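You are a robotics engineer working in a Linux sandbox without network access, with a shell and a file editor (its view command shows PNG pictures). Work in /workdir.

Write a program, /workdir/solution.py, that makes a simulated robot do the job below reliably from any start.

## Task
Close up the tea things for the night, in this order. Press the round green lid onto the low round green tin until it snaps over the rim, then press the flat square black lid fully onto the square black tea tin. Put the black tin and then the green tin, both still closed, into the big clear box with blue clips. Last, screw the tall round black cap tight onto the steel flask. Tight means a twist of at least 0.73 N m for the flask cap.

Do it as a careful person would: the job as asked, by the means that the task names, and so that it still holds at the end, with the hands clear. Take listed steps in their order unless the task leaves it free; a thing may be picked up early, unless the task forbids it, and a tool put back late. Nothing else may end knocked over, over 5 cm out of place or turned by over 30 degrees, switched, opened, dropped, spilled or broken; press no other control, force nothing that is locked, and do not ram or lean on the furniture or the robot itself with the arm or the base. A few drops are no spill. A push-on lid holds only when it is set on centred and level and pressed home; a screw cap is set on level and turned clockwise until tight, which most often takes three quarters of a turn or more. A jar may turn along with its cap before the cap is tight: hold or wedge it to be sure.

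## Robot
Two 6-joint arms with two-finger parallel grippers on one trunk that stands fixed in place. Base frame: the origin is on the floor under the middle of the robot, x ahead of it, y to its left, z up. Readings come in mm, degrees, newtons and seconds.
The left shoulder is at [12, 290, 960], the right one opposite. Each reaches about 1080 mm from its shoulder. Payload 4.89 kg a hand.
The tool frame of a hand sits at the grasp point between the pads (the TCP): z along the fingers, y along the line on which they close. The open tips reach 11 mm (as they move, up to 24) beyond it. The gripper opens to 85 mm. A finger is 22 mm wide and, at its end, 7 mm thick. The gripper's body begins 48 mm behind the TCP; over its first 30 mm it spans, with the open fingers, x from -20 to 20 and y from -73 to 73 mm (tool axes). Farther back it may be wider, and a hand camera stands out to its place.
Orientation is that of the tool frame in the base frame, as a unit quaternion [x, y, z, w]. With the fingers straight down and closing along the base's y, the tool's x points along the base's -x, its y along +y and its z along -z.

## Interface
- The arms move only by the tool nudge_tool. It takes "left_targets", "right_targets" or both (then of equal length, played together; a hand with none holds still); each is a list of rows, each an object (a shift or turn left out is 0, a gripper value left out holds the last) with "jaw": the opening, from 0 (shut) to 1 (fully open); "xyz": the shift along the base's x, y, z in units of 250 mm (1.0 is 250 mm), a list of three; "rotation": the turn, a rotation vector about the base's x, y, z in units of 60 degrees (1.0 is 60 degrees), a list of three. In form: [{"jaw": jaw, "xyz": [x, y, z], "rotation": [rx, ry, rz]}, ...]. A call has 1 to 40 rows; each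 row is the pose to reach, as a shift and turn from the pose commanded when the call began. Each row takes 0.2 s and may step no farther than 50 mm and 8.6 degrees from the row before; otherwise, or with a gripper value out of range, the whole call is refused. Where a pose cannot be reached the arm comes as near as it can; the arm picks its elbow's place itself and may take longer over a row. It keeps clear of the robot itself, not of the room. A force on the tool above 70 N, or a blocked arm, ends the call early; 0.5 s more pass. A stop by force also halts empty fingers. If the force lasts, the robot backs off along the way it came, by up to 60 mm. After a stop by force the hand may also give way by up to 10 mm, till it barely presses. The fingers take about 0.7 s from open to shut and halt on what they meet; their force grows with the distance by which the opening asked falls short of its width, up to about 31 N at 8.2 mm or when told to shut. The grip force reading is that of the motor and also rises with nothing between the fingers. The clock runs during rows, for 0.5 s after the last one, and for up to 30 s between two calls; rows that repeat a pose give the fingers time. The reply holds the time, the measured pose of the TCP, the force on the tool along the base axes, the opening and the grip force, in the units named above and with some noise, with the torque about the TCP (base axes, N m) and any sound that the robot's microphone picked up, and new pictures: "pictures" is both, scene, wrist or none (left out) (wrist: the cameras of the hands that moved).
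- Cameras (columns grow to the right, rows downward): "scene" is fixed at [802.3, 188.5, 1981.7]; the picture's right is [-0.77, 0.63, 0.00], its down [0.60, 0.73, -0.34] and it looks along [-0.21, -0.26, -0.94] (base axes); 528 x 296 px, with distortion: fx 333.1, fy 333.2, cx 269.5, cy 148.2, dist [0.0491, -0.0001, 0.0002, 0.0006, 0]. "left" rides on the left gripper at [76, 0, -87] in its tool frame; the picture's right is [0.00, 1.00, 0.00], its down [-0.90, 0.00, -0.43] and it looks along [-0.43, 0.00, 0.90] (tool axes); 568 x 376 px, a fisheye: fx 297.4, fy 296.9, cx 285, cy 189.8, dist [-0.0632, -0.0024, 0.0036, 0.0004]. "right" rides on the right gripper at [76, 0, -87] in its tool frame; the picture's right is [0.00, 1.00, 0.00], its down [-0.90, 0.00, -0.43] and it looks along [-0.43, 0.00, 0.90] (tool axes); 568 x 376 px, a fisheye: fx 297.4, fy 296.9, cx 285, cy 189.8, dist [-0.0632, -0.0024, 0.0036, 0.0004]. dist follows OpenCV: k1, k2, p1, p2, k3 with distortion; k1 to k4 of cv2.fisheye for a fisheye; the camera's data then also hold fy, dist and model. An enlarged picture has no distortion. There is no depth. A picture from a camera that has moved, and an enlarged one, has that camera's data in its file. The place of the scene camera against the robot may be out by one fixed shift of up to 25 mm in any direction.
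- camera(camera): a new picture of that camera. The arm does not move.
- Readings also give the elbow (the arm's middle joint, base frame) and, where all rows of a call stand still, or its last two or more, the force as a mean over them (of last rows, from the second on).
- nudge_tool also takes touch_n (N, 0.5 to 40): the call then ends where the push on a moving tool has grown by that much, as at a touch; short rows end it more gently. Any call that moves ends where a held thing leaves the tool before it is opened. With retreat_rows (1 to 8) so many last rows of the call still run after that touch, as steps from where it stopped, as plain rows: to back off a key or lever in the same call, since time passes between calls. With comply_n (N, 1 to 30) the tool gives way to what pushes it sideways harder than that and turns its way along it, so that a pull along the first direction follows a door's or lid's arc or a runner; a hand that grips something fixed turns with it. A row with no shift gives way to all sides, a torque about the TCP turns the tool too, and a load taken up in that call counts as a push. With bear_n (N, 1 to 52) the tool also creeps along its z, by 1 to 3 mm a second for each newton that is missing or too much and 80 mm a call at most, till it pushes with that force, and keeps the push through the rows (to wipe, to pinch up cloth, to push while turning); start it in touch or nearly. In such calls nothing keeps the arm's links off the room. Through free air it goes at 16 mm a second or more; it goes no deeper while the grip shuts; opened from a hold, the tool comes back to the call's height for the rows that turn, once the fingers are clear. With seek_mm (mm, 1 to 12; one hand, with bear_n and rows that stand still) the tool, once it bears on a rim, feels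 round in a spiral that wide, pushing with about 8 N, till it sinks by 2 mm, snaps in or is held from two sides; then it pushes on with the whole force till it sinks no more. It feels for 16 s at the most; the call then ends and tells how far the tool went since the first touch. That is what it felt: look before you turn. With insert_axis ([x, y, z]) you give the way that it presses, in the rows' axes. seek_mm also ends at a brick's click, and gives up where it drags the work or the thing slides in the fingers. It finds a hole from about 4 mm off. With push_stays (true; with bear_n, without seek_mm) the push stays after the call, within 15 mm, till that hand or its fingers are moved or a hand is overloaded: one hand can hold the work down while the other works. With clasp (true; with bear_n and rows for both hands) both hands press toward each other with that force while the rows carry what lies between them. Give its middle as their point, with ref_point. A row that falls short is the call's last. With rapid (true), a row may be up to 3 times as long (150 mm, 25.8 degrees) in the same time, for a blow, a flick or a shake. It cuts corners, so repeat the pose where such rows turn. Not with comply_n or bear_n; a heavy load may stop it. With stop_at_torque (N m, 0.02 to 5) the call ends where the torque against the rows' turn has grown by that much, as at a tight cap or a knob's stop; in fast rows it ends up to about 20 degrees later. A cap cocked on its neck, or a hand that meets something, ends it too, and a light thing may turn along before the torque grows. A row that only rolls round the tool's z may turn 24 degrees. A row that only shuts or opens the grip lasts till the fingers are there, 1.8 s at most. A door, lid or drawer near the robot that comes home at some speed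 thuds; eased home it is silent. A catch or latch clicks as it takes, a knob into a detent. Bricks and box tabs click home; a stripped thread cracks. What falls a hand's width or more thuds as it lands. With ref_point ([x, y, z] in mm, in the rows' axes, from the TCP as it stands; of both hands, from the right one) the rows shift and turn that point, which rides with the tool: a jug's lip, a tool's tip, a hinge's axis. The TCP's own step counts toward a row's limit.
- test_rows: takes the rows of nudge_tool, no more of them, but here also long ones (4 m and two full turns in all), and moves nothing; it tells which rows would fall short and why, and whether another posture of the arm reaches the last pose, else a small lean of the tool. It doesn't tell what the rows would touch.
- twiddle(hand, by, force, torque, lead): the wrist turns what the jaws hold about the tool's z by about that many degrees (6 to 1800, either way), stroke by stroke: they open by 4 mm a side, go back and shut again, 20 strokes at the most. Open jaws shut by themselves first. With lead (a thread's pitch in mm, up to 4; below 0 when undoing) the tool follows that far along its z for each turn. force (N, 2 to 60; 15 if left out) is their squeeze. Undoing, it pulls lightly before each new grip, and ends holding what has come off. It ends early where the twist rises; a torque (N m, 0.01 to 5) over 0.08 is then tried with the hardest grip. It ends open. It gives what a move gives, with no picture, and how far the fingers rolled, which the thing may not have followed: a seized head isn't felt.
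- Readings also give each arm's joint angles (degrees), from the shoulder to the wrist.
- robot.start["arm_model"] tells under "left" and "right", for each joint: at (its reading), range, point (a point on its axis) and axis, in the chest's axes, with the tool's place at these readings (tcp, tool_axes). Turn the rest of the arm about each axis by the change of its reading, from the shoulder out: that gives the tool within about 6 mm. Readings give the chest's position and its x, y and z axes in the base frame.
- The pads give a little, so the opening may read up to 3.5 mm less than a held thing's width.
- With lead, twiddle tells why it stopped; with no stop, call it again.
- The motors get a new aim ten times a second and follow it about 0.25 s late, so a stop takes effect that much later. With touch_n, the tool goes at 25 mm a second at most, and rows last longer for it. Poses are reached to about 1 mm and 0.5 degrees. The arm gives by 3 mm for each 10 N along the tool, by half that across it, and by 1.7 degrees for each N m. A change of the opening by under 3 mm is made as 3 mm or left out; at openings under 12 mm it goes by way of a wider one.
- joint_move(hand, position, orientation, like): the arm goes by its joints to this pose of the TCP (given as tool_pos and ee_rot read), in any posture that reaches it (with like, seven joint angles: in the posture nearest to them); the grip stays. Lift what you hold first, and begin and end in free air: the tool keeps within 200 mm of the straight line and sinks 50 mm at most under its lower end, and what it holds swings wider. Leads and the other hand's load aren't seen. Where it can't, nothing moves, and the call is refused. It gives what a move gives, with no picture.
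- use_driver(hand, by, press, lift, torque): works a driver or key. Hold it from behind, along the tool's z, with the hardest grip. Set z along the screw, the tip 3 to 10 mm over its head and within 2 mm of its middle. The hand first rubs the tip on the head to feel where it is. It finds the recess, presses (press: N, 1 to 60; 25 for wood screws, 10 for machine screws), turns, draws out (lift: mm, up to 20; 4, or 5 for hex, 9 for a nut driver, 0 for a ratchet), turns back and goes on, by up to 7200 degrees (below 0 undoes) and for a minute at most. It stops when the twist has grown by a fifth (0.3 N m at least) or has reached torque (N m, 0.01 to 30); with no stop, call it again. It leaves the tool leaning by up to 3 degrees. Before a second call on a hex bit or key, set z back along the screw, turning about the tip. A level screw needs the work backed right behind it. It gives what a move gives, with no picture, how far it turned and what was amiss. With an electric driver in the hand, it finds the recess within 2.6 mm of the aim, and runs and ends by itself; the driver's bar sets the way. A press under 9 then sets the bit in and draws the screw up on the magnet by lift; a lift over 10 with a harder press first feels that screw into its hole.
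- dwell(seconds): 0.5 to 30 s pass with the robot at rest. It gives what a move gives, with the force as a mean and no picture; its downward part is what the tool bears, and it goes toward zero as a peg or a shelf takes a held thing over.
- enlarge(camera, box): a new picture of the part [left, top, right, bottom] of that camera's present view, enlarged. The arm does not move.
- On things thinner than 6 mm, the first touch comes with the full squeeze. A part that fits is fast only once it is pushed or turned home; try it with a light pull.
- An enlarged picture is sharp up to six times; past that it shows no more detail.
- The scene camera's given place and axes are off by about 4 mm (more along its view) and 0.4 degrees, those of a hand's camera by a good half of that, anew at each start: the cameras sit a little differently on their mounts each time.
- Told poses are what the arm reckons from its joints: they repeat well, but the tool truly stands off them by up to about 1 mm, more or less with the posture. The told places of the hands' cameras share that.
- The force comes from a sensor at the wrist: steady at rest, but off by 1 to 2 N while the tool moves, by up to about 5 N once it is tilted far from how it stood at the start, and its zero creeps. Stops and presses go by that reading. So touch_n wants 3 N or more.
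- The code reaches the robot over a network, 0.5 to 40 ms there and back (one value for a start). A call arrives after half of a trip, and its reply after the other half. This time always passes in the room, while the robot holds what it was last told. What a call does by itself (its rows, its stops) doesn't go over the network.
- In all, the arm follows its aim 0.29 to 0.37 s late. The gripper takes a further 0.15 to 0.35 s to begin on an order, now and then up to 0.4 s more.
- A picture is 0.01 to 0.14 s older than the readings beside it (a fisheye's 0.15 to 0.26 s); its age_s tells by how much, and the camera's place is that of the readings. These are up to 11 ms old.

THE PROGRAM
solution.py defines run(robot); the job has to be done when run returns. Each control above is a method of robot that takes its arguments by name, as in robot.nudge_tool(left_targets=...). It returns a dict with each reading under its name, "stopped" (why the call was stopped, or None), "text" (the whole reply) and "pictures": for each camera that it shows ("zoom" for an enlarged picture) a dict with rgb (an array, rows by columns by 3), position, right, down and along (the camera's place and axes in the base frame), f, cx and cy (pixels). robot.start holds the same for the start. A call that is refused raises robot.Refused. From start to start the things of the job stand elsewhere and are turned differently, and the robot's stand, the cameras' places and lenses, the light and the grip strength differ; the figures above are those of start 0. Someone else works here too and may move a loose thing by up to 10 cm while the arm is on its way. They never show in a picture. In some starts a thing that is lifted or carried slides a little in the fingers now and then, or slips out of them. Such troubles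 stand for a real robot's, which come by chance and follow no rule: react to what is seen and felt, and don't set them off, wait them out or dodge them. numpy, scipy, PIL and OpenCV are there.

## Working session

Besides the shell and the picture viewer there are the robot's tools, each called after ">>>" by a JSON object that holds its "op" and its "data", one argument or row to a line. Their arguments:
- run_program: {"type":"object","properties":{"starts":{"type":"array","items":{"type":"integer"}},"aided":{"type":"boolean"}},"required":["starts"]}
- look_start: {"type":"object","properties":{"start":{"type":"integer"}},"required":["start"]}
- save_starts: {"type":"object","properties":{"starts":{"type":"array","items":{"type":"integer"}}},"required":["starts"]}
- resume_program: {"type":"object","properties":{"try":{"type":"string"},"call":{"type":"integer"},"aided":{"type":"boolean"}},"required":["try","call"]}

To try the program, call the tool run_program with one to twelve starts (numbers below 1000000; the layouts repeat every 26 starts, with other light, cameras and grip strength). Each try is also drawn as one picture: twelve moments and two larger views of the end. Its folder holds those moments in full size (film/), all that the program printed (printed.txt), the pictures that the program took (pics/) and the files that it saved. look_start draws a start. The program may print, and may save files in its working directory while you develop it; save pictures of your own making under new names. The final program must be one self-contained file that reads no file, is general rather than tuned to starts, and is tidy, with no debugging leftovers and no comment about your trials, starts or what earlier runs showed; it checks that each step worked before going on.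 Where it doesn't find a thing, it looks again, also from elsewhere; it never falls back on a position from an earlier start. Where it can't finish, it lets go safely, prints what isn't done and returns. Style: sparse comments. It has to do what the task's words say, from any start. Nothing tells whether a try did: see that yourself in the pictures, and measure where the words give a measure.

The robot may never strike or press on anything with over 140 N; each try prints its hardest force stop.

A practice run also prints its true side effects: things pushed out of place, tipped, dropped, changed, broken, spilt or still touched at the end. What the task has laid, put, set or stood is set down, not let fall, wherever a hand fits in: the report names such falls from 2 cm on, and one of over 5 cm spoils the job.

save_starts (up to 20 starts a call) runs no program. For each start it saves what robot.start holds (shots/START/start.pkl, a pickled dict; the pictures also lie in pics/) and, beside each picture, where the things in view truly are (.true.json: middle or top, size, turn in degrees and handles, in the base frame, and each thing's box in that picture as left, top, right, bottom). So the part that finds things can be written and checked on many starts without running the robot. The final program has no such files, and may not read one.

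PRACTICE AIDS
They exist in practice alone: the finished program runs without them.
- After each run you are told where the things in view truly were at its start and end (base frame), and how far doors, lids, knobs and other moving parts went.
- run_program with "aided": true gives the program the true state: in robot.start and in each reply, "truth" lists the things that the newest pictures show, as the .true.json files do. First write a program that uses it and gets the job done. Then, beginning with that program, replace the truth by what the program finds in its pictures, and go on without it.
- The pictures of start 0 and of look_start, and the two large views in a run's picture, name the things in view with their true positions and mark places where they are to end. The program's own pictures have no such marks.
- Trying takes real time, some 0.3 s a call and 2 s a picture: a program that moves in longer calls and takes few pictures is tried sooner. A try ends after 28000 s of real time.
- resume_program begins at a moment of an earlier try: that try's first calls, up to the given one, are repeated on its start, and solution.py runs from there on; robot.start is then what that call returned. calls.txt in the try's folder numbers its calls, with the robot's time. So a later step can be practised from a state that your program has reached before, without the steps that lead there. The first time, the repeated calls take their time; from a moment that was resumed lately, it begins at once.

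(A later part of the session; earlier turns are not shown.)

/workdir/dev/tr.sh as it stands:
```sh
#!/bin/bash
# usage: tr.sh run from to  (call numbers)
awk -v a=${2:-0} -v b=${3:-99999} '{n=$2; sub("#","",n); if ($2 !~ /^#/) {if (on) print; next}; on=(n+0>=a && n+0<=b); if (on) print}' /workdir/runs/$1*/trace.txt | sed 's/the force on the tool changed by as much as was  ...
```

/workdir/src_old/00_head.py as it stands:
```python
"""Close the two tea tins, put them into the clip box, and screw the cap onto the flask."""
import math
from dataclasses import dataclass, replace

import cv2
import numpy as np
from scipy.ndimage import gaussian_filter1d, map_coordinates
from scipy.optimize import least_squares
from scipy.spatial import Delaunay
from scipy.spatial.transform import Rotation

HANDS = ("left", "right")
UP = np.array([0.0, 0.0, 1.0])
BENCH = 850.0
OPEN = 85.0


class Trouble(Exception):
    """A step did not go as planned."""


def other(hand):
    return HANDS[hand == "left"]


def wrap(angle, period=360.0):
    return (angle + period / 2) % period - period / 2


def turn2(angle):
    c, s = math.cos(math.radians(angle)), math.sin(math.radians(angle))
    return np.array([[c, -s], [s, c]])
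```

```bash
cd /workdir; n=$(grep -m1 "cap_flask" runs/018_start0/trace.txt | awk '{print substr($2,2)}'); W=190 dev/tr.sh 018_start0 $n 212
```

```text
 314.3 #157 . pic33 right at [794.4, -335.4, 1022.1, 105.0, -12.4, -0.1] green tin[805.0, -373.0, 883.0]y-101.0t0 black tin[712.0, -305.0, 910.0]y90.0t0 green lid[805.0, -373.0, 902.0]y-15.0
 314.3 #157 . fit closed green tin [805.03, -372.72, 908.43, 0.0] q0.92
 314.3 #157 recognise View green tin -> closed green tin(805.0,-372.7,y0.0,f861.2)
 314.3 #157 cap_flask 
 314.3 #157 flask_station -> (left,[688.2, -9.2, 1045.0, -22.5, 76.0, 0.0],flask(690.0,-10.0,y0.0,f850.0))
 319.3 #158 hold_flask left
 327.7 #161 . pic34 left at [886.4, -52.5, 1175.1, 142.1, -36.1, -0.5] flask[939.0, -90.0, 990.0]y61.0t0
 327.7 #161 . fit flask [939.26, -90.25, 1129.0, 0.0] q1.00
 327.7 #161 recognise View flask -> flask(939.3,-90.2,y0.0,f850.0)
 339.6 #164 . pic35 left at [854.0, -55.5, 1043.8, -23.2, 76.1, 0.4] flask[939.0, -90.0, 990.0]y61.0t0 cap[750.0, -120.0, 873.0]y-90.0t0
 339.6 #164 . fit flask [937.66, -90.06, 1129.0, -0.0] q0.78
 339.6 #164 grasp left flask [937.4, -89.5, 1045.0, -22.5, 76.0, 0.0] 90.00 3
 346.1 #170 weight left -> -0.04
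 351.3 #171 . left [937.1, -89.4, 1044.9, -22.9, 76.0, 0.5] w85.2 g0.0 F[1.4, -0.6, 0.4] Mz-0.14 
 353.0 #172 . left [936.9, -89.4, 1044.8, -22.8, 76.0, 0.6] w77.2 g30.0 F[1.3, -0.4, 0.7] Mz-0.18 
 353.0 #172 grasp -> True
 353.0 #172 move_flask left [688.2, -9.2, 1045.0, -22.5, 76.0, 0.0]
 353.0 #172 lift left flask 30
 356.1 #174 weight left -> 4.22
 356.1 #174 lift -> True
 362.3 #176 . left [687.4, -9.9, 1074.6, -23.2, 76.1, 0.3] w75.6 g29.1 F[1.6, -0.7, 0.2] Mz-0.1 row 3: TOUCH
 362.3 #176 renew_grip left
 364.0 #177 . left [687.4, -9.9, 1074.6, -23.7, 76.1, 0.7] w85.2 g0.1 F[1.3, -0.5, 0.3] Mz-0.14 
 367.9 #179 . left [687.2, -9.5, 1045.5, -22.8, 76.3, -0.1] w76.0 g30.8 F[0.3, -0.1, 3.0] Mz-0.11 
 367.9 #179 take right cap 0 [690.0, -10.0, 0.0, 180.8, 0.0, 0.0]
 367.9 #179 grip_from_above right cap 0 [690.0, -10.0, 0.0, 180.8, 0.0, 0.0]
 375.4 #182 . pic36 right at [740.5, -121.1, 975.5, 165.0, 11.5, -0.1] flask[714.0, -20.0, 992.0]y56.0t24 cap[750.0, -120.0, 873.0]y-90.0t0
 375.4 #182 . fit cap [750.03, -119.48, 894.43, 0.0] q0.94
 375.4 #182 recognise View cap -> cap(750.0,-119.5,y0.0,f850.0)
 375.4 #182 grasp right cap [750.0, -119.5, 880.0, 165.0, 0.0, 0.0] 39 4
 382.4 #188 weight right -> -16.40
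 383.7 #189 . right [750.1, -118.7, 912.9, 164.5, -0.0, 0.1] w85.2 g0.1 F[0.3, -0.8, -0.5] Mz0.02 row 3: TOUCH
 385.8 #190 . right [751.0, -117.1, 913.6, 164.6, -0.0, 0.3] w85.2 g0.1 F[0.3, -0.6, -0.1] Mz0.01 
 387.3 #191 grasp -> False
 389.4 #193 . pic37 right at [741.6, -115.0, 976.6, 150.1, 11.9, -0.1] flask[710.0, -14.0, 993.0]y55.0t20 cap[750.0, -120.0, 873.0]y-90.0t0
 389.4 #193 . fit cap [750.0, -119.47, 894.43, 0.0] q0.97
 389.4 #193 recognise View cap -> cap(750.0,-119.5,y0.0,f850.0)
 389.4 #193 grasp right cap [750.0, -119.5, 880.0, 165.0, 0.0, 0.0] 39 4
 393.7 #196 weight right -> 0.57
 395.5 #197 . right [750.2, -119.7, 903.4, 164.9, 0.0, -0.1] w85.2 g0.0 F[0.8, -1.0, -0.4] Mz0.0 row 6: TOUCH
 396.8 #198 . right [750.2, -119.7, 903.5, 164.9, 0.0, -0.1] w85.2 g0.0 F[0.5, -0.9, -0.3] Mz0.0 
 398.4 #199 grasp -> False
 400.5 #201 . pic38 right at [742.1, -114.2, 976.3, 150.0, 11.8, 0.3] flask[710.0, -14.0, 993.0]y55.0t20 cap[750.0, -120.0, 873.0]y-90.0t0
 400.5 #201 . fit cap [750.11, -119.69, 894.46, 0.0] q0.97
 400.5 #201 recognise View cap -> cap(750.1,-119.7,y0.0,f850.0)
 400.5 #201 grasp right cap [750.1, -119.7, 880.0, 165.0, 0.0, 0.0] 39 4
 405.9 #205 weight right -> 0.34
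 407.8 #206 . right [750.4, -119.3, 902.5, 164.8, -0.1, -0.0] w85.2 g0.0 F[0.5, -0.3, -1.0] Mz0.02 row 7: TOUCH
 409.0 #207 . right [750.4, -119.3, 902.6, 164.8, -0.1, -0.0] w85.2 g0.1 F[0.4, -0.3, -0.1] Mz0.01 
 410.7 #208 grasp -> False
Trouble: the cap can't be gripped.
 410.7 #208 make_safe 
 412.4 #209 . left [686.8, -6.5, 1048.9, -25.7, 76.4, 4.1] w85.2 g0.0 F[1.1, -1.1, 0.4] Mz-0.05 
 426.2 #212 survey (box,cap,flask)
```

```bash
cd /workdir; n=$(grep -m1 "cap_flask" runs/018_start13/trace.txt | awk '{print substr($2,2)}'); W=190 dev/tr.sh 018_start13 $n 200; echo;  n=$(grep -m1 "cap_flask" runs/018_start3/trace.txt | awk '{print substr($2,2)}'); W=170 dev/tr.sh 018_start3 $n 204
```

```text
 322.6 #159 . pic33 right at [792.0, -254.0, 1021.6, 30.2, -11.8, -0.1] green tin[759.0, -273.0, 883.0]y-8.0t0 green lid[759.0, -273.0, 902.0]y15.0t0 box[746.0, -250.0, 900.0]y-90.0t0
 322.6 #159 . fit closed green tin [758.87, -272.45, 907.77, -0.0] q0.96
 322.6 #159 recognise View green tin -> closed green tin(758.9,-272.4,y-0.0,f860.6)
 322.6 #159 cap_flask 
 322.6 #159 flask_station -> (left,[598.1, 110.5, 1045.0, -15.0, 76.0, 0.0],flask(600.0,110.0,y0.0,f850.0))
 328.6 #160 hold_flask left
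 332.8 #162 . pic34 left at [771.4, 182.2, 1206.9, -7.0, 0.1, 0.1] flask[743.0, 185.0, 990.0]y64.0t0
 332.8 #162 . fit flask [744.02, 185.13, 1129.03, 0.0] q0.99
 332.8 #162 recognise View flask -> flask(744.0,185.1,y0.0,f850.0)
 336.9 #164 . pic35 left at [652.3, 197.1, 1045.0, -7.0, 76.1, -0.3] flask[743.0, 185.0, 990.0]y64.0t0
 336.9 #164 . fit flask [742.38, 185.04, 1129.0, 0.0] q0.96
 336.9 #164 grasp left flask [742.0, 185.4, 1045.0, -7.5, 76.0, 0.0] 90.00 3
 341.9 #169 weight left -> 0.92
 347.1 #170 . left [742.3, 185.5, 1044.7, -7.6, 76.0, -0.3] w85.2 g0.0 F[-1.8, 1.5, -1.0] Mz-0.19 
 349.4 #171 . left [742.2, 185.2, 1044.9, -7.7, 76.1, -0.4] w75.7 g27.6 F[-2.0, 0.9, -0.9] Mz-0.17 
 349.4 #171 grasp -> True
 349.4 #171 move_flask left [598.1, 110.5, 1045.0, -15.0, 76.0, 0.0]
 349.4 #171 lift left flask 30
 352.4 #173 weight left -> -1.17
 352.4 #173 lift -> True
 357.1 #175 . left [598.0, 110.7, 1077.2, -16.1, 76.1, 1.4] w75.1 g26.6 F[-1.5, 2.6, -1.9] Mz-0.21 row 3: TOUCH
 357.1 #175 renew_grip left
 358.7 #176 . left [598.1, 110.0, 1077.1, -14.4, 76.3, -0.8] w85.2 g0.1 F[-1.3, 2.0, -0.7] Mz-0.22 
 363.1 #178 . left [597.6, 110.3, 1045.1, -14.4, 76.3, -0.8] w75.7 g27.5 F[-1.3, 1.4, -1.0] Mz-0.16 
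 363.1 #178 take right cap 0 [600.0, 110.0, 0.0, 192.3, 0.0, 0.0]
 363.1 #178 grip_from_above right cap 0 [600.0, 110.0, 0.0, 192.3, 0.0, 0.0]
 369.5 #181 . pic36 right at [673.3, -19.2, 972.3, 180.0, -0.2, 0.1] cap[700.0, -20.0, 873.0]y-90.0t0
 369.5 #181 . fit cap [700.14, -19.61, 894.41, 0.0] q0.96
 369.5 #181 recognise View cap -> cap(700.1,-19.6,y0.0,f850.0)
 369.5 #181 grasp right cap [700.1, -19.6, 880.0, 180.0, 0.0, 0.0] 39 4
 372.2 #183 weight right -> -0.44
 374.8 #184 . right [699.9, -19.3, 880.1, 180.0, -0.2, 0.1] w85.2 g0.1 F[1.0, -1.1, 0.9] Mz0.01 
 377.0 #185 . right [699.8, -19.3, 880.2, 180.0, -0.2, 0.1] w74.8 g27.4 F[0.4, -0.8, 0.6] Mz0.01 
 377.0 #185 grasp -> True
 377.0 #185 lift right cap 30
 379.9 #187 weight right -> 0.96
 379.9 #187 lift -> True
 379.9 #187 set_on right flask 8 [600.0, 110.0, 0.0, 192.3, 0.0, 0.0]
 385.2 #189 . pic37 right at [544.6, 95.3, 1228.6, 195.1, 0.4, 0.1] flask[617.0, 106.0, 994.0]y61.0t17 cap[544.0, 95.0, 1221.0]y-75.0t1
 385.2 #189 . fit cap [-0.99, -0.0, -0.0, -0.12] q0.59
 385.2 #189 . fit cap [-0.95, -0.0, -0.0, -0.13] q0.59
 385.2 #189 . fit cap [-0.91, -0.0, -0.0, -0.14] q0.58
 385.2 #189 . fit flask [575.7, 115.71, 1129.0, -0.0] q0.59
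 385.2 #189 . fit flask [478.08, 201.1, 1129.0, 0.0] q0.38
 385.2 #189 . fit flask [470.7, 234.83, 1129.0, -0.0] q0.29
 385.2 #189 recognise View flask -> None
 388.1 #191 . pic38 right at [452.9, 70.3, 1375.0, 195.1, -23.9, 0.3] cap[456.0, 71.0, 1368.0]y-75.0t24
 388.1 #191 . fit cap [-1.31, -0.0, -0.0, -0.1] q0.83
 388.1 #191 . fit cap [-1.28, -0.0, -0.0, -0.11] q0.83
 388.1 #191 . fit flask [576.93, 114.81, 1129.0, 0.0] q1.00
 388.1 #191 recognise View flask -> flask(576.9,114.8,y0.0,f850.0)
 390.9 #193 . pic39 right at [521.6, 100.4, 1228.6, 194.9, -0.1, 0.0] flask[617.0, 106.0, 994.0]y61.0t17 cap[521.0, 101.0, 1221.0]y-75.0t0
 390.9 #193 . fit cap [-1.08, -0.0, -0.0, -0.21] q0.68
 390.9 #193 . fit cap [-1.04, -0.0, -0.0, -0.23] q0.67
 390.9 #193 . fit cap [-0.99, -0.0, -0.0, -0.24] q0.66
 390.9 #193 . fit flask [579.54, 115.42, 1128.99, -0.0] q0.70
 390.9 #193 . fit flask [474.32, 221.66, 1129.01, 0.0] q0.41
 390.9 #193 . fit flask [497.64, 146.34, 1129.0, -0.0] q0.43
 390.9 #193 recognise View flask -> None
 393.8 #195 . pic40 right at [430.0, 75.6, 1375.6, 194.9, -24.0, 0.1] cap[432.0, 76.0, 1367.0]y-70.0t25
 393.8 #195 . fit cap [-0.46, -0.0, -0.0, -0.1] q0.55
 393.8 #195 . fit flask [576.74, 114.93, 1129.0, 0.0] q1.00
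 393.8 #195 recognise View flask -> flask(576.7,114.9,y0.0,f850.0)
 396.6 #197 . pic41 right at [521.4, 99.7, 1229.0, 195.1, 0.1, 0.1] flask[617.0, 106.0, 994.0]y61.0t17 cap[520.0, 99.0, 1221.0]y-70.0t1
 396.6 #197 . fit cap [-0.35, -0.0, -0.0, 0.0] q0.37
 396.6 #197 . fit cap [0.76, -1.2, -0.58, -0.25] q0.72
 396.6 #197 . fit cap [1.14, -0.76, -1.62, -0.21] q0.77
 396.6 #197 . fit flask [579.46, 115.34, 1128.98, -0.0] q0.69
 396.6 #197 . fit flask [473.85, 221.82, 1129.01, 0.0] q0.36
 396.6 #197 . fit flask [497.55, 146.14, 1129.0, -0.0] q0.48
 396.6 #197 recognise View flask -> None
Trouble: the flask is not where it was seen.
 396.6 #197 make_safe 
 398.5 #198 . left [597.9, 110.5, 1045.1, -14.4, 76.3, -0.8] w85.2 g0.1 F[-1.1, 1.9, -1.4] Mz-0.24 
 400.9 #199 set_down right cap(700.1,-19.6,y0.0,f850.0)
 400.9 #199 hover right cap(700.1,-19.6,y0.0,f850.0)

 313.8 #152 . pic33 right at [748.9, -283.8, 1021.3, 104.9, -11.6, -0.1] green tin[759.0, -322.0, 883.0]y-39.0t0 black tin[661.0, -255.0, 910.0]y-90.0t0 green lid[759.0, 
 313.8 #152 . fit closed green tin [758.88, -321.65, 907.86, -0.0] q0.97
 313.8 #152 recognise View green tin -> closed green tin(758.9,-321.7,y-0.0,f860.7)
 313.8 #152 cap_flask 
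 313.8 #152 flask_station -> (left,[628.2, 50.8, 1045.0, -22.5, 76.0, 0.0],flask(630.0,50.0,y0.0,f850.0))
 319.6 #153 hold_flask left
 327.6 #156 . pic34 left at [946.9, 101.5, 1175.9, 135.3, -36.1, 0.3] flask[994.0, 52.0, 990.0]y-5.0t0
 327.6 #156 . fit flask [994.54, 52.69, 1129.06, 0.0] q1.00
 327.6 #156 recognise View flask -> flask(994.5,52.7,y0.0,f850.0)
 337.3 #159 . pic35 left at [905.9, 76.2, 1044.5, -13.9, 75.7, -0.9] flask[994.0, 52.0, 990.0]y-5.0t0
 337.3 #159 . fit flask [993.4, 52.64, 1129.0, 0.0] q0.94
 337.3 #159 grasp left flask [992.6, 53.2, 1045.0, -15.0, 76.0, 0.0] 90.00 3
 339.5 #161 weight left -> -2.49
 344.7 #162 . left [993.0, 53.2, 1044.0, -14.2, 75.6, -0.6] w85.0 g0.1 F[0.8, -1.6, 2.5] Mz0.15 
 346.9 #163 . left [992.8, 52.8, 1044.5, -14.8, 75.7, -0.5] w76.4 g34.9 F[0.6, -2.2, 3.0] Mz0.16 
 346.9 #163 grasp -> True
 346.9 #163 move_flask left [628.2, 50.8, 1045.0, -22.5, 76.0, 0.0]
 346.9 #163 lift left flask 30
 350.0 #165 weight left -> 2.15
 350.0 #165 lift -> True
 360.1 #167 . left [629.1, 51.4, 1044.9, -22.0, 75.6, -0.6] w75.7 g31.2 F[0.6, -1.5, -1.7] Mz0.13 row 15: TOUCH
 360.1 #167 renew_grip left
 361.7 #168 . left [628.7, 50.3, 1045.1, -22.0, 75.6, -0.6] w85.0 g0.0 F[0.5, -1.1, 2.0] Mz0.1 
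 364.8 #170 . left [628.7, 50.6, 1045.1, -21.5, 75.8, -1.1] w75.7 g34.9 F[0.5, -0.4, 2.1] Mz0.08 
 364.8 #170 take right cap 0 [630.0, 50.0, 0.0, 187.1, 0.0, 0.0]
 364.8 #170 grip_from_above right cap 0 [630.0, 50.0, 0.0, 187.1, 0.0, 0.0]
 371.3 #173 . pic36 right at [690.9, -67.5, 976.1, 164.7, 12.2, -0.3] cap[700.0, -70.0, 873.0]y-90.0t0
 371.3 #173 . fit cap [700.31, -69.61, 894.41, 0.0] q0.99
 371.3 #173 recognise View cap -> cap(700.3,-69.6,y0.0,f850.0)
 371.3 #173 grasp right cap [700.3, -69.6, 880.0, 165.0, 0.0, 0.0] 39 4
 374.1 #175 weight right -> -0.07
 376.7 #176 . right [700.2, -69.4, 880.0, 164.8, 0.3, -0.2] w85.0 g0.2 F[0.2, -0.2, 0.2] Mz0.01 
 378.4 #177 . right [700.2, -69.5, 880.5, 164.8, 0.2, -0.3] w74.9 g34.3 F[0.6, 0.0, 2.8] Mz0.0 
 378.4 #177 grasp -> True
 378.4 #177 lift right cap 30
 381.4 #179 weight right -> 0.94
 381.4 #179 lift -> True
 381.4 #179 set_on right flask 8 [630.0, 50.0, 0.0, 187.1, 0.0, 0.0]
 386.7 #181 . pic37 right at [574.1, 51.2, 1228.7, 179.5, 0.2, -0.5] flask[630.0, 50.0, 990.0]y-9.0t0 cap[574.0, 51.0, 1221.0]y-75.0t0
 386.7 #181 . fit cap [-1.01, -0.0, -0.0, -0.12] q0.66
 386.7 #181 . fit cap [-0.99, -0.0, -0.0, -0.13] q0.66
 386.7 #181 . fit cap [-0.97, -0.0, -0.0, -0.14] q0.66
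 386.7 #181 . fit flask [629.97, 50.42, 1128.98, -0.0] q1.00
 386.7 #181 recognise View flask -> flask(630.0,50.4,y-0.0,f850.0)
 386.7 #181 hover right cap(630.0,50.4,y-0.0,f1111.0) flask [630.0, 50.0, 0.0, 187.1, 0.0, 0.0]
 389.0 #183 . pic38 right at [629.9, 50.4, 1175.5, 179.5, 0.2, -0.5] flask[630.0, 50.0, 990.0]y-9.0t0 cap[630.0, 51.0, 1168.0]y-75.0t0
 389.0 #183 . fit cap [-0.88, 0.0, 0.0, -0.14] q0.56
 389.0 #183 . fit cap [-0.82, 0.0, 0.0, -0.16] q0.54
 389.0 #183 . fit cap [-0.75, 0.0, -0.0, -0.19] q0.53
 390.1 #184 hover -> [629.8, 50.5, 1141.5, 179.8, 0.2, -0.3]
 390.1 #184 lower right [629.8, 50.5, 1141.5, 179.8, 0.2, -0.3]
 391.4 #185 . right [629.9, 50.4, 1161.7, 179.5, 0.2, -0.5] w74.9 g34.5 F[-0.1, 0.0, -0.3] Mz0.0 
 395.4 #186 . right [630.0, 49.8, 1144.3, 179.5, 0.3, -0.3] w74.5 g33.1 F[0.0, 0.2, 0.4] Mz0.01 row 17: TOUCH
 395.4 #186 lower -> 2.80
 395.4 #186 tighten right
 399.8 #187 . right [630.1, 50.3, 1143.3, 84.9, 0.3, -0.2] w74.5 g34.4 F[0.2, -0.5, 4.5] Mz0.06 
 404.3 #188 . right [630.5, 50.0, 1142.2, -10.2, 0.2, -0.2] w74.5 g33.8 F[-1.0, 0.4, 4.8] Mz0.07 
 407.4 #189 . right [630.7, 49.8, 1141.6, -68.9, 0.2, -0.1] w74.5 g33.6 F[0.1, 1.0, 0.2] Mz-0.52 row 14: the torque grew by the amount asked
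 408.4 #190 . right [630.2, 49.3, 1141.7, -71.9, 0.1, -0.1] w74.5 g33.2 F[-0.3, 0.5, 1.4] Mz-0.68 row 3: the torque grew by the amount asked
 409.4 #191 . right [629.7, 48.6, 1141.6, -75.0, -0.2, 0.0] w74.5 g33.1 F[-1.1, 0.1, 2.1] Mz-0.74 row 3: the torque grew by the amount asked
 410.4 #192 . right [629.7, 47.8, 1141.6, -78.6, -0.0, 0.0] w74.5 g33.4 F[0.1, 0.0, -0.1] Mz-0.71 row 3: the torque grew by the amount asked
 411.4 #193 . right [629.6, 47.5, 1141.6, -81.6, 0.1, 0.1] w74.5 g33.0 F[-0.1, 0.2, -0.1] Mz-0.6 row 3: the torque grew by the amount asked
 412.4 #194 . right [629.2, 46.9, 1141.5, -84.0, -0.2, 0.2] w74.5 g33.8 F[0.7, 0.6, 0.1] Mz-0.36 row 3: the torque grew by the amount asked
 413.4 #195 . right [629.4, 46.9, 1141.5, -85.7, 0.1, 0.1] w74.5 g33.2 F[0.6, 0.6, 0.0] Mz-0.08 row 3: the torque grew by the amount asked
 414.3 #196 . right [629.2, 46.8, 1141.5, -87.2, -0.1, 0.2] w74.5 g34.0 F[0.3, 1.0, -0.7] Mz-0.38 row 2: the torque grew by the amount asked
 415.3 #197 . right [629.3, 46.2, 1141.6, -88.7, -0.1, 0.2] w74.5 g33.7 F[0.4, 1.1, -0.2] Mz-0.15 row 3: the torque grew by the amount asked
 416.2 #198 . right [629.2, 45.8, 1141.6, -89.5, -0.1, 0.2] w74.5 g33.3 F[-0.1, 0.3, 0.4] Mz-0.06 row 2: the torque grew by the amount asked
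 417.1 #199 . right [628.8, 45.5, 1141.4, -90.3, -0.1, 0.2] w74.5 g33.2 F[-0.2, -1.0, 0.3] Mz-0.07 row 2: the torque grew by the amount asked
 418.0 #200 . right [628.6, 45.1, 1141.4, -91.5, -0.1, 0.2] w74.5 g33.7 F[0.1, 0.6, 0.6] Mz-0.08 row 2: the torque grew by the amount asked
 418.9 #201 . right [628.4, 45.1, 1141.6, -92.3, -0.1, 0.2] w74.5 g33.4 F[0.1, 0.0, 0.5] Mz-0.07 row 2: the torque grew by the amount asked
 419.8 #202 . right [628.3, 44.8, 1141.6, -93.1, -0.1, 0.2] w74.5 g33.4 F[0.4, -0.3, 0.0] Mz-0.07 row 2: the torque grew by the amount asked
Trouble: the cap does not get tight.
 419.8 #202 make_safe 
 421.4 #203 . left [628.5, 46.4, 1045.3, -31.9, 76.2, 2.2] w85.0 g0.0 F[0.8, -1.2, 2.5] Mz0.07 
 423.8 #204 set_down right cap(700.3,-69.6,y0.0,f850.0)
 423.8 #204 hover right cap(700.3,-69.6,y0.0,f850.0)
Trouble: the right arm has no clear way.
 423.8 #204 make_safe 
 423.8 #204 set_down right cap(700.3,-69.6,y0.0,f850.0)
 423.8 #204 hover right cap(700.3,-69.6,y0.0,f850.0)
The hands may not be clear: the right arm has no clear way.
Not done: screwing the cap onto the flask.
cpu 25s pictures 39
```

```bash
cd /workdir && ls && wc -l src/*.py && cat src/00_head.py src/10_things.py src/20_arm.py
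```

```text
__pycache__
build.sh
dev
devbuild.sh
pics
runs
shots
solution.py
src
src_old
start0
tb.py
   34 src/00_head.py
  123 src/10_things.py
  217 src/20_arm.py
   87 src/30_robot.py
  253 src/40_vision.py
  215 src/50_plans.py
  187 src/60_sight.py
  363 src/70_job.py
 1479 total
"""Close the two tea tins, put them into the clip box, and screw the cap onto the flask."""
import copy
import math
from dataclasses import dataclass, replace

import cv2
import numpy as np
from scipy.ndimage import gaussian_filter1d, map_coordinates
from scipy.optimize import least_squares
from scipy.spatial import ConvexHull
from scipy.spatial.transform import Rotation

HANDS = ("left", "right")
UP = np.array([0.0, 0.0, 1.0])
BENCH = 850.0
BOX_FLOOR = BENCH + 3.7
OPEN = 85.0


class Trouble(Exception):
    """A step did not go as planned."""


def other(hand):
    return HANDS[hand == "left"]


def wrap(angle, period=360.0):
    return (angle + period / 2) % period - period / 2


def turn2(angle):
    c, s = math.cos(math.radians(angle)), math.sin(math.radians(angle))
    return np.array([[c, -s], [s, c]])


# ---------------------------------------------------------------- things

@dataclass(frozen=True)
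class Shape:
    """An upright prism with a rounded rectangle for its outline (mm)."""
    half_x: float
    half_y: float
    corner: float
    height: float

    @property
    def round(self):
        return self.corner >= self.half_x

    def outline(self, count):
        """Evenly spaced points of the outline, and their outward normals."""
        a, b, c = self.half_x - self.corner, self.half_y - self.corner, self.corner
        angle = np.radians(np.concatenate([np.linspace(q, q + 90, 31) for q in (0, 90, 180, 270)] + [[360]]))
        centre = np.repeat([[a, b], [-a, b], [-a, -b], [a, -b], [a, b]], [31, 31, 31, 31, 1], axis=0)
        points = centre + c * np.c_[np.cos(angle), np.sin(angle)]
        run = np.r_[0, np.cumsum(np.linalg.norm(np.diff(points, axis=0), axis=1) + 1e-9)]
        at = (np.arange(count) + 0.5) / count * run[-1]
        angle = np.interp(at, run, angle)
        points = np.c_[np.interp(at, run, points[:, 0]), np.interp(at, run, points[:, 1])]
        return points, np.c_[np.cos(angle), np.sin(angle)]

    def distance(self, x, y):
        x, y = np.abs(x) - self.half_x + self.corner, np.abs(y) - self.half_y + self.corner
        return np.hypot(np.maximum(x, 0), np.maximum(y, 0)) + np.minimum(np.maximum(x, y), 0) - self.corner


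def disc(diameter, height):
    return Shape(diameter / 2, diameter / 2, diameter / 2, height)


def square(side, corner, height):
    return Shape(side / 2, side / 2, corner, height)


@dataclass(frozen=True)
class Kind:
    body: Shape         # what a finger meets
    rim: Shape          # the top edge that a camera sees, at its height
    colour: str
    hem: Shape = None   # a cover's lower edge, or the inner edge of the box's rim
    depth: float = 0.0  # how far below the top the fingertips grip


KINDS = {
    "green lid": Kind(disc(79, 13), disc(77.1, 12.3), "green", disc(76.6, -0.7), 11),
    "green tin": Kind(disc(72, 44), disc(71.1, 43.6), "green"),
    "closed green tin": Kind(disc(79, 48), disc(77.1, 47.2), "green", disc(76.6, 34.2), 22),
    "black lid": Kind(square(82, 14, 18), square(74.8, 14.8, 17.4), "black", square(77.3, 15.5, 1.1), 16),
    "black tin": Kind(square(74, 12, 113), square(70.6, 13.9, 112.4), "hollow"),
    "closed black tin": Kind(square(82, 14, 116), square(74.8, 14.8, 115.8), "black", square(77.3, 15.5, 99.5), 26),
    "cap": Kind(disc(75, 46), disc(74.8, 44.4), "black", disc(75, 0), 27),
    "flask": Kind(disc(78, 280), disc(47.2, 279), "black"),
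    "closed flask": Kind(disc(78, 307), disc(74.8, 305.4), "black", disc(75, 261), 27),
    "box": Kind(Shape(170, 118, 35, 100), Shape(165, 112.8, 39, 89.5), "clear", Shape(157, 104.7, 34, 89.5)),
}
COVERS = {"green tin": "green lid", "black tin": "black lid", "flask": "cap"}
BOX_INSIDE = Shape(135, 85, 25, 0)
BOX_FLARE = 0.15


@dataclass(frozen=True)
class Thing:
    kind: str
    x: float
    y: float
    yaw: float = 0.0
    foot: float = BENCH

    @property
    def body(self):
        return KINDS[self.kind].body

    @property
    def rim(self):
        return KINDS[self.kind].rim

    @property
    def xy(self):
        return np.array([self.x, self.y])

    @property
    def top(self):
        return self.foot + self.body.height

    @property
    def rim_middle(self):
        return np.array([self.x, self.y, self.foot + self.rim.height])

    def local(self, xy):
        return (xy - self.xy) @ turn2(self.yaw)

    def at(self, xy, **changes):
        return replace(self, x=float(xy[0]), y=float(xy[1]), **changes)

    def beside(self, points):
        """How far the points are from the thing's walls, sideways."""
        return self.body.distance(*np.moveaxis(self.local(points[..., :2]), -1, 0))

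    def distance(self, points):
        side, above = self.beside(points), points[..., 2] - self.top
        return np.hypot(np.maximum(side, 0), np.maximum(above, 0)) + np.minimum(np.maximum(side, above), 0)

    def hull(self, above=-np.inf):
        """Points on the surface."""
        ring = self.body.outline(24)[0] @ turn2(self.yaw).T + self.xy
        levels = np.linspace(max(self.foot, above), self.top, 2 + int(self.body.height // 60))
        return np.concatenate([np.c_[ring, np.full(len(ring), z)] for z in levels])


class OpenBox(Thing):
    """The box as a hand meets it from inside."""

    def beside(self, points):
        inside = BOX_INSIDE.distance(*np.moveaxis(self.local(points[..., :2]), -1, 0))
        rise = np.clip(points[..., 2], BOX_FLOOR, self.top) - BOX_FLOOR
        return np.maximum(super().beside(points), BOX_FLARE * rise - inside)


# ---------------------------------------------------------------- arm geometry
# A pose is (x, y, z, spin, pitch, lean): fingers down, leant about x, pitched about y, spun about z.

FINGERS_DOWN = Rotation.from_quat([0, 1, 0, 0])
SHOULDER = np.array([60.0, 420.0, 960.0])
UPPER_ARM, FOREARM, WRIST_SIDE, WRIST, TOOL = 425.0, 392.0, 134.0, 100.0, 242.0
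JOINT_LOW = np.array([-100, -60, 14, -55, 25, -168])
JOINT_HIGH = np.array([100, 105, 150, 262, 155, 168])
LEAST_ROOM, AMPLE_ROOM = 4.0, 25.0


def mirror(hand):
    return np.array([1.0, 1.0 if hand == "left" else -1.0, 1.0])


def make_pose(xy, z, spin=0.0, pitch=0.0, lean=0.0):
    return np.array([xy[0], xy[1], z, spin, pitch, lean], float)


def raised(pose, dz):
    return pose + [0, 0, dz, 0, 0, 0]


def backed(poses, distance):
    """Drawn back from a grip: upward, or level where the hand grips from the side."""
    spin, level = np.radians(poses[..., 3]), poses[..., 4] > 60
    shift = np.stack([-np.cos(spin) * level, -np.sin(spin) * level, ~level], -1)
    return poses + np.concatenate([distance * shift, 0 * shift], -1)


def rotation(pose):
    return Rotation.from_euler("ZYX", pose[..., 3:] * [1, -1, 1], degrees=True) * FINGERS_DOWN


def pose_of(position, rot):
    return np.r_[position, (rot * FINGERS_DOWN.inv()).as_euler("ZYX", degrees=True) * [1, -1, 1]]


def shoulder(hand):
    return (SHOULDER * mirror(hand))[:2]


def middle_spin(hand, xy):
    """The spin at which the last joint is in the middle of its range."""
    dx, dy = xy - shoulder(hand)
    sideways = math.asin(WRIST_SIDE / max(math.hypot(dx, dy), 2 * WRIST_SIDE))
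    return math.degrees(math.atan2(dy, dx) + mirror(hand)[1] * sideways)


def unwound(hand, pose):
    """The same pose, its spin counted the way that the last joint has to turn to it."""
    middle = middle_spin(hand, pose[:2])
    return np.r_[pose[:3], middle + wrap(pose[3] - middle), pose[4:]]


def tip_reach(opening):
    return 11 + 13 * math.sqrt(max(0.0, 1 - (opening / OPEN) ** 2))


def hand_balls(opening):
    """Balls (x, y, z, radius) that cover the hand, in tool axes: those of the fingers, and the rest."""
    h, tip = opening / 2, tip_reach(opening)
    fingers = [(x, s * (h + out), tip - back, r) for s in (-1, 1) for x in (-7, 7)
               for out, back, r in ((4, 4, 4.5), (4, 13, 5), (7, 24, 7), (9, 35, 9))]
    rest = [(x, s * y, z, 16) for s in (-1, 1) for x in (-7, 7)
            for y, z in ((h + 20, tip - 50), (h / 2 + 41, tip - 70), (58, -82))]
    rest += [(0, y, -68, 21) for y in (-22, 0, 22)]
    rest += [(0, 0, -125, 46), (0, 0, -160, 46), (-42, 0, -101, 30), (82, 0, -98, 27), (55, 0, -112, 20)]
    return np.array(fingers, float), np.array(rest, float)


def arm_links(hand, poses):
    """For each pose: whether the arm reaches it, the tool's axes, and balls that cover the arm."""
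    m = mirror(hand)
    axes = rotation(poses).as_matrix()
    along, across = axes[:, :, 2] * m, axes[:, :, 0] * m
    wrist3 = poses[:, :3] * m - TOOL * along - SHOULDER
    span = np.hypot(wrist3[:, 0], wrist3[:, 1])
    azimuth = np.arctan2(wrist3[:, 1], wrist3[:, 0]) + np.arcsin(np.minimum(WRIST_SIDE / span, 1))
    out = np.c_[np.cos(azimuth), np.sin(azimuth), 0 * azimuth]
    side = np.c_[-out[:, 1], out[:, 0], out[:, 2]]
    link = np.cross(along, side)
    sine = np.linalg.norm(link, axis=1) + 1e-9
    link /= sine[:, None]
    wrist2 = wrist3 - WRIST * link
    a, b = (wrist2 * out).sum(1), wrist2[:, 2]
    bend = np.arccos(np.clip((a * a + b * b - UPPER_ARM ** 2 - FOREARM ** 2) / (2 * UPPER_ARM * FOREARM), -1, 1))
    lift = np.arctan2(a, b) - np.arctan2(FOREARM * np.sin(bend), UPPER_ARM + FOREARM * np.cos(bend))
    nod = np.arctan2(link[:, 2], (link * out).sum(1)) + lift + bend
    roll = np.arctan2((np.cross(link, across) * along).sum(1), -(link * across).sum(1))
    joints = np.degrees(np.c_[-azimuth, lift, bend, nod, np.arctan2(sine, -(side * along).sum(1)), roll])
    reached = ((joints > JOINT_LOW) & (joints < JOINT_HIGH)).all(1) & (span > 260)
    elbow = UPPER_ARM * (np.sin(lift)[:, None] * out + np.cos(lift)[:, None] * UP)
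    wrist1 = wrist2 + WRIST_SIDE * side
    limbs = [(-138 * side, elbow - 138 * side, 6, 70), (elbow - 150 * side, elbow + 10 * side, 3, 72),
             (elbow - 7 * side, wrist1 - 7 * side, 10, 54), (wrist1 + 22 * side, wrist2, 5, 54),
             (wrist2 - 25 * link, wrist3, 4, 54), (wrist3 - 35 * along, wrist3 + 50 * along, 3, 52)]
    centres = np.stack([p + (q - p) * t for p, q, count, _ in limbs for t in np.linspace(0, 1, count)], 1)
    radii = np.concatenate([np.full(count, float(r)) for _, _, count, r in limbs])
    return reached, axes, (centres + SHOULDER) * m, radii


def robot_balls(hand, poses, balls):
    reached, axes, centres, radii = arm_links(hand, poses)
    tool = poses[:, None, :3] + balls[:, :3] @ axes.transpose(0, 2, 1)
    return reached, np.concatenate([tool, centres], 1), np.r_[balls[:, 3], radii]


def sampled(corners, step=20.0):
    """Poses along straight legs, about a step apart; a degree counts as 3 mm."""
    poses = [corners[0][None]]
    for a, b in zip(corners, corners[1:]):
        count = max(1, math.ceil(leg_length(a, b) / step))
        poses.append(a + (b - a) * np.arange(1, count + 1)[:, None] / count)
    return np.concatenate(poses)


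def leg_length(a, b):
    d = b - a
    return math.hypot(math.hypot(*d[:3]), 3 * math.hypot(*d[3:]))


class Space:
    """The room as one arm meets it. Well beyond the `fence` the bench counts as full of tall things."""

    def __init__(self, hand, things, fence, other_pose, load=None, target=None):
        self.hand, self.things, self.fence, self.target = hand, list(things), fence, target
        fingers, rest = hand_balls(OPEN)
        carried = np.zeros((0, 4)) if load is None else np.c_[load, np.zeros(len(load))]
        self.balls = np.concatenate([fingers, carried, rest])
        self.touching, self.in_hand = len(fingers) + len(carried), len(self.balls)
        _, centres, radii = robot_balls(other(hand), other_pose[None], rest)
        self.other = centres[0], radii

    def gaps(self, poses, bench=False):
        """The least gap at each pose (-inf out of reach). The fingers and their load may touch the
        target, and the bench too unless `bench` is set."""
        poses = np.atleast_2d(poses)
        reached, centres, radii = robot_balls(self.hand, poses, self.balls)
        gap = centres[..., 2] - BENCH
        if not bench:
            gap[:, :self.touching] = np.inf
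        if self.fence is not None:
            beyond = (centres[..., :2] @ self.fence[:, :2].T + self.fence[:, 2]).max(2)
            gap = np.minimum(gap, np.maximum(200 - beyond, centres[..., 2] - BENCH - 320))
        for thing in self.things:
            gap = np.minimum(gap, thing.distance(centres))
        if self.target is not None:
            gap[:, self.in_hand - 5:] = np.minimum(gap, self.target.distance(centres))[:, self.in_hand - 5:]
        gap = (gap - radii).min(1)
        theirs, their_radii = self.other
        ours, our_radii = centres[:, radii > 8], radii[radii > 8]
        apart = (ours ** 2).sum(2)[..., None] - 2 * ours @ theirs.T + (theirs ** 2).sum(1)
        gap = np.minimum(gap, (np.sqrt(np.abs(apart)) - their_radii - our_radii[:, None]).min((1, 2)) - 10)
        return np.where(reached, gap, -np.inf)

    def easiest(self, poses, run_up, near=None):
        """Of these poses, each entered straight from `run_up` away, the one with most room: (room, pose)."""
        poses = np.array([unwound(self.hand, pose) for pose in poses])
        room = np.min([self.gaps(backed(poses, share * run_up)) for share in (0, 0.5, 1)], 0)
        room = np.minimum(room, AMPLE_ROOM)
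        spin = middle_spin(self.hand, poses[0, :2]) if near is None else near[3]
        best = np.argmax(room - 0.03 * np.abs(poses[:, 3] - spin))
        return room[best], poses[best]

    def route(self, start, goal, keep_low=False):
        """Corners of a short, clear way between two poses, or None."""
        start, goal = unwound(self.hand, start), unwound(self.hand, goal)
        ends = self.gaps(np.array([start, goal]), bench=True)
        if ends[1] == -np.inf:
            return None
        rng = np.random.default_rng(0)

        def via(pose, z, pull):
            inward = shoulder(self.hand) - pose[:2]
            return np.r_[pose[:2] + pull * inward / np.linalg.norm(inward), max(z, pose[2]), pose[3:]]

        def length(way):
            climb = max(p[2] for p in way) - max(start[2], goal[2])
            return sum(leg_length(a, b) + 15 for a, b in zip(way, way[1:])) + (4 * climb if keep_low else 0)

        def penalty(way):
            poses = sampled(way)
            gaps = self.gaps(poses, bench=True)
            run = np.arange(len(poses)) * 20.0
            need = np.minimum(np.minimum(ends[0] - 1 + 0.06 * run, ends[1] - 1 + 0.06 * run[::-1]), 12)
            if (gaps[1:] < np.maximum(need[1:], -40)).any():
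                return np.inf
            return 0.08 * (np.clip(28 - gaps[1:], 0, 40) ** 2).sum()

        low = min(start[2], goal[2])
        levels = low + np.array([0, 25, 50, 90, 140, 200, 270, 340])
        plain = [[start, goal]] + [[start, via(start, z, pull), via(goal, z, pull), goal]
                                   for z in levels for pull in (0, 120)]
        best, best_cost = None, np.inf
        for batch in range(8):
            ways = plain if batch == 0 else []
            for _ in range(0 if batch == 0 else 90):
                z = rng.choice(levels)
                middle = start + (goal - start) * rng.uniform()
                middle[:3] = np.r_[middle[:2] + rng.normal(0, 70 + 20 * batch, 2), z]
                middle[3:] = start[3:] + (goal[3:] - start[3:]) * rng.choice([0, 0.5, 1])
                ends_up = [via(p, p[2] + (z - p[2]) * rng.choice([0, 0.5, 1]), rng.choice([0, 0, 60, 160]))
                           for p in (start, goal)]
                ways.append([start, ends_up[0], middle, ends_up[1], goal])
            for way in sorted(([w[0]] + [b for a, b in zip(w, w[1:]) if leg_length(a, b) > 0.01] for w in ways),
                              key=length):
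                if length(way) >= best_cost:
                    break
                cost = length(way) + penalty(way)
                if cost < best_cost:
                    best, best_cost = way, cost
            if best is not None and (batch >= 2 or best_cost < length([start, goal]) + 250):
                break
        return best
```

```bash
cd /workdir && cat src/30_robot.py
```

```text
# ---------------------------------------------------------------- the robot's calls

class Body:
    """Sends motions and keeps the newest readings."""

    def __init__(self, robot):
        self.robot = robot
        self.readings = dict(robot.start)
        self.snaps = 0
        self.aim = {hand: self.pose(hand) for hand in HANDS}

    def call(self, name, **args):
        try:
            reply = getattr(self.robot, name)(**args)
        except self.robot.Refused as refusal:
            raise Trouble(f"{name} was refused: {refusal}") from refusal
        self.readings.update(reply)
        self.snaps += "heard: snap" in reply["text"]
        return reply

    def pose(self, hand):
        rot = Rotation.from_quat(self.readings[f"{hand}_ee_rot"])
        return unwound(hand, pose_of(self.readings[f"{hand}_tool_pos"], rot))

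    def width(self, hand):
        return self.readings[f"{hand}_grip_width"]

    def play(self, hand, poses, jaw=None, **options):
        """One call through the poses."""
        origin, back = self.aim[hand][:3], rotation(self.aim[hand]).inv()
        rows = [{"xyz": ((pose[:3] - origin) / 250).tolist(),
                 "rotation": ((rotation(pose) * back).as_rotvec(degrees=True) / 60).tolist(),
                 **({} if jaw is None else {"jaw": jaw})} for pose in poses]
        reply = self.call("nudge_tool", **{f"{hand}_targets": rows}, **options)
        self.aim[hand] = self.pose(hand) if reply["stopped"] or "bear_n" in options else unwound(hand, poses[-1])
        return reply

    def follow(self, hand, corners, step=36.0, **options):
        """Go along straight legs, easing into and out of each."""
        poses, at = [], self.aim[hand]
        for corner in corners:
            corner = unwound(hand, corner)
            d = corner - at
            steps = max(np.linalg.norm(d[:3]) / step, np.abs(d[3:]).sum() / min(8.0, step / 4))
            speeds = np.r_[0.4, np.ones(max(0, math.ceil(steps - 0.8))), 0.4]
            poses += [at + d * t for t in np.cumsum(speeds) / speeds.sum()]
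            at = corner
        poses += [at, at]
        while poses:
            count = min(len(poses), 40)
            swing = np.abs(np.array(poses[:count])[:, 3:] - self.aim[hand][3:]).sum(1)
            count = max(1, int((np.maximum.accumulate(swing) < 170).sum()))
            reply = self.play(hand, poses[:count], **options)
            if reply["stopped"]:
                raise Trouble(f"the {hand} arm was {reply['stopped']}")
            poses = poses[count:]
        if np.linalg.norm(self.pose(hand)[:3] - at[:3]) > 8:
            self.aim[hand] = self.pose(hand)
            raise Trouble(f"the {hand} arm fell short")

    def settle(self, hand, pose, within=0.35):
        """Trim the aim until the measured pose is the wanted one."""
        for _ in range(4):
            now = self.pose(hand)
            shift, turn = pose[:3] - now[:3], rotation(pose) * rotation(now).inv()
            if np.linalg.norm(shift[:2]) < within and math.degrees(turn.magnitude()) < 1.5 * within:
                break
            aim = self.aim[hand]
            self.play(hand, [pose_of(aim[:3] + 0.8 * shift, turn ** 0.8 * rotation(aim))] * 2)

    def feel(self, hand, shift, force, step=4.0):
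        """Move straight until the push has grown by `force`; tells whether it did."""
        count = min(40, max(1, math.ceil(np.linalg.norm(shift) / step)))
        poses = [self.aim[hand] + np.r_[shift, 0, 0, 0] * (i + 1) / count for i in range(count)]
        stopped = self.play(hand, poses, touch_n=force)["stopped"]
        if stopped and "left the tool" in stopped:
            raise Trouble(f"the {hand} arm was {stopped}")
        return bool(stopped)

    def jaws(self, hand, opening):
        self.play(hand, [self.aim[hand]] * 3, jaw=opening / OPEN)
        return self.width(hand)

    def weight(self, hand):
        return -self.call("dwell", seconds=0.5)[f"{hand}_mean force"][2]
```

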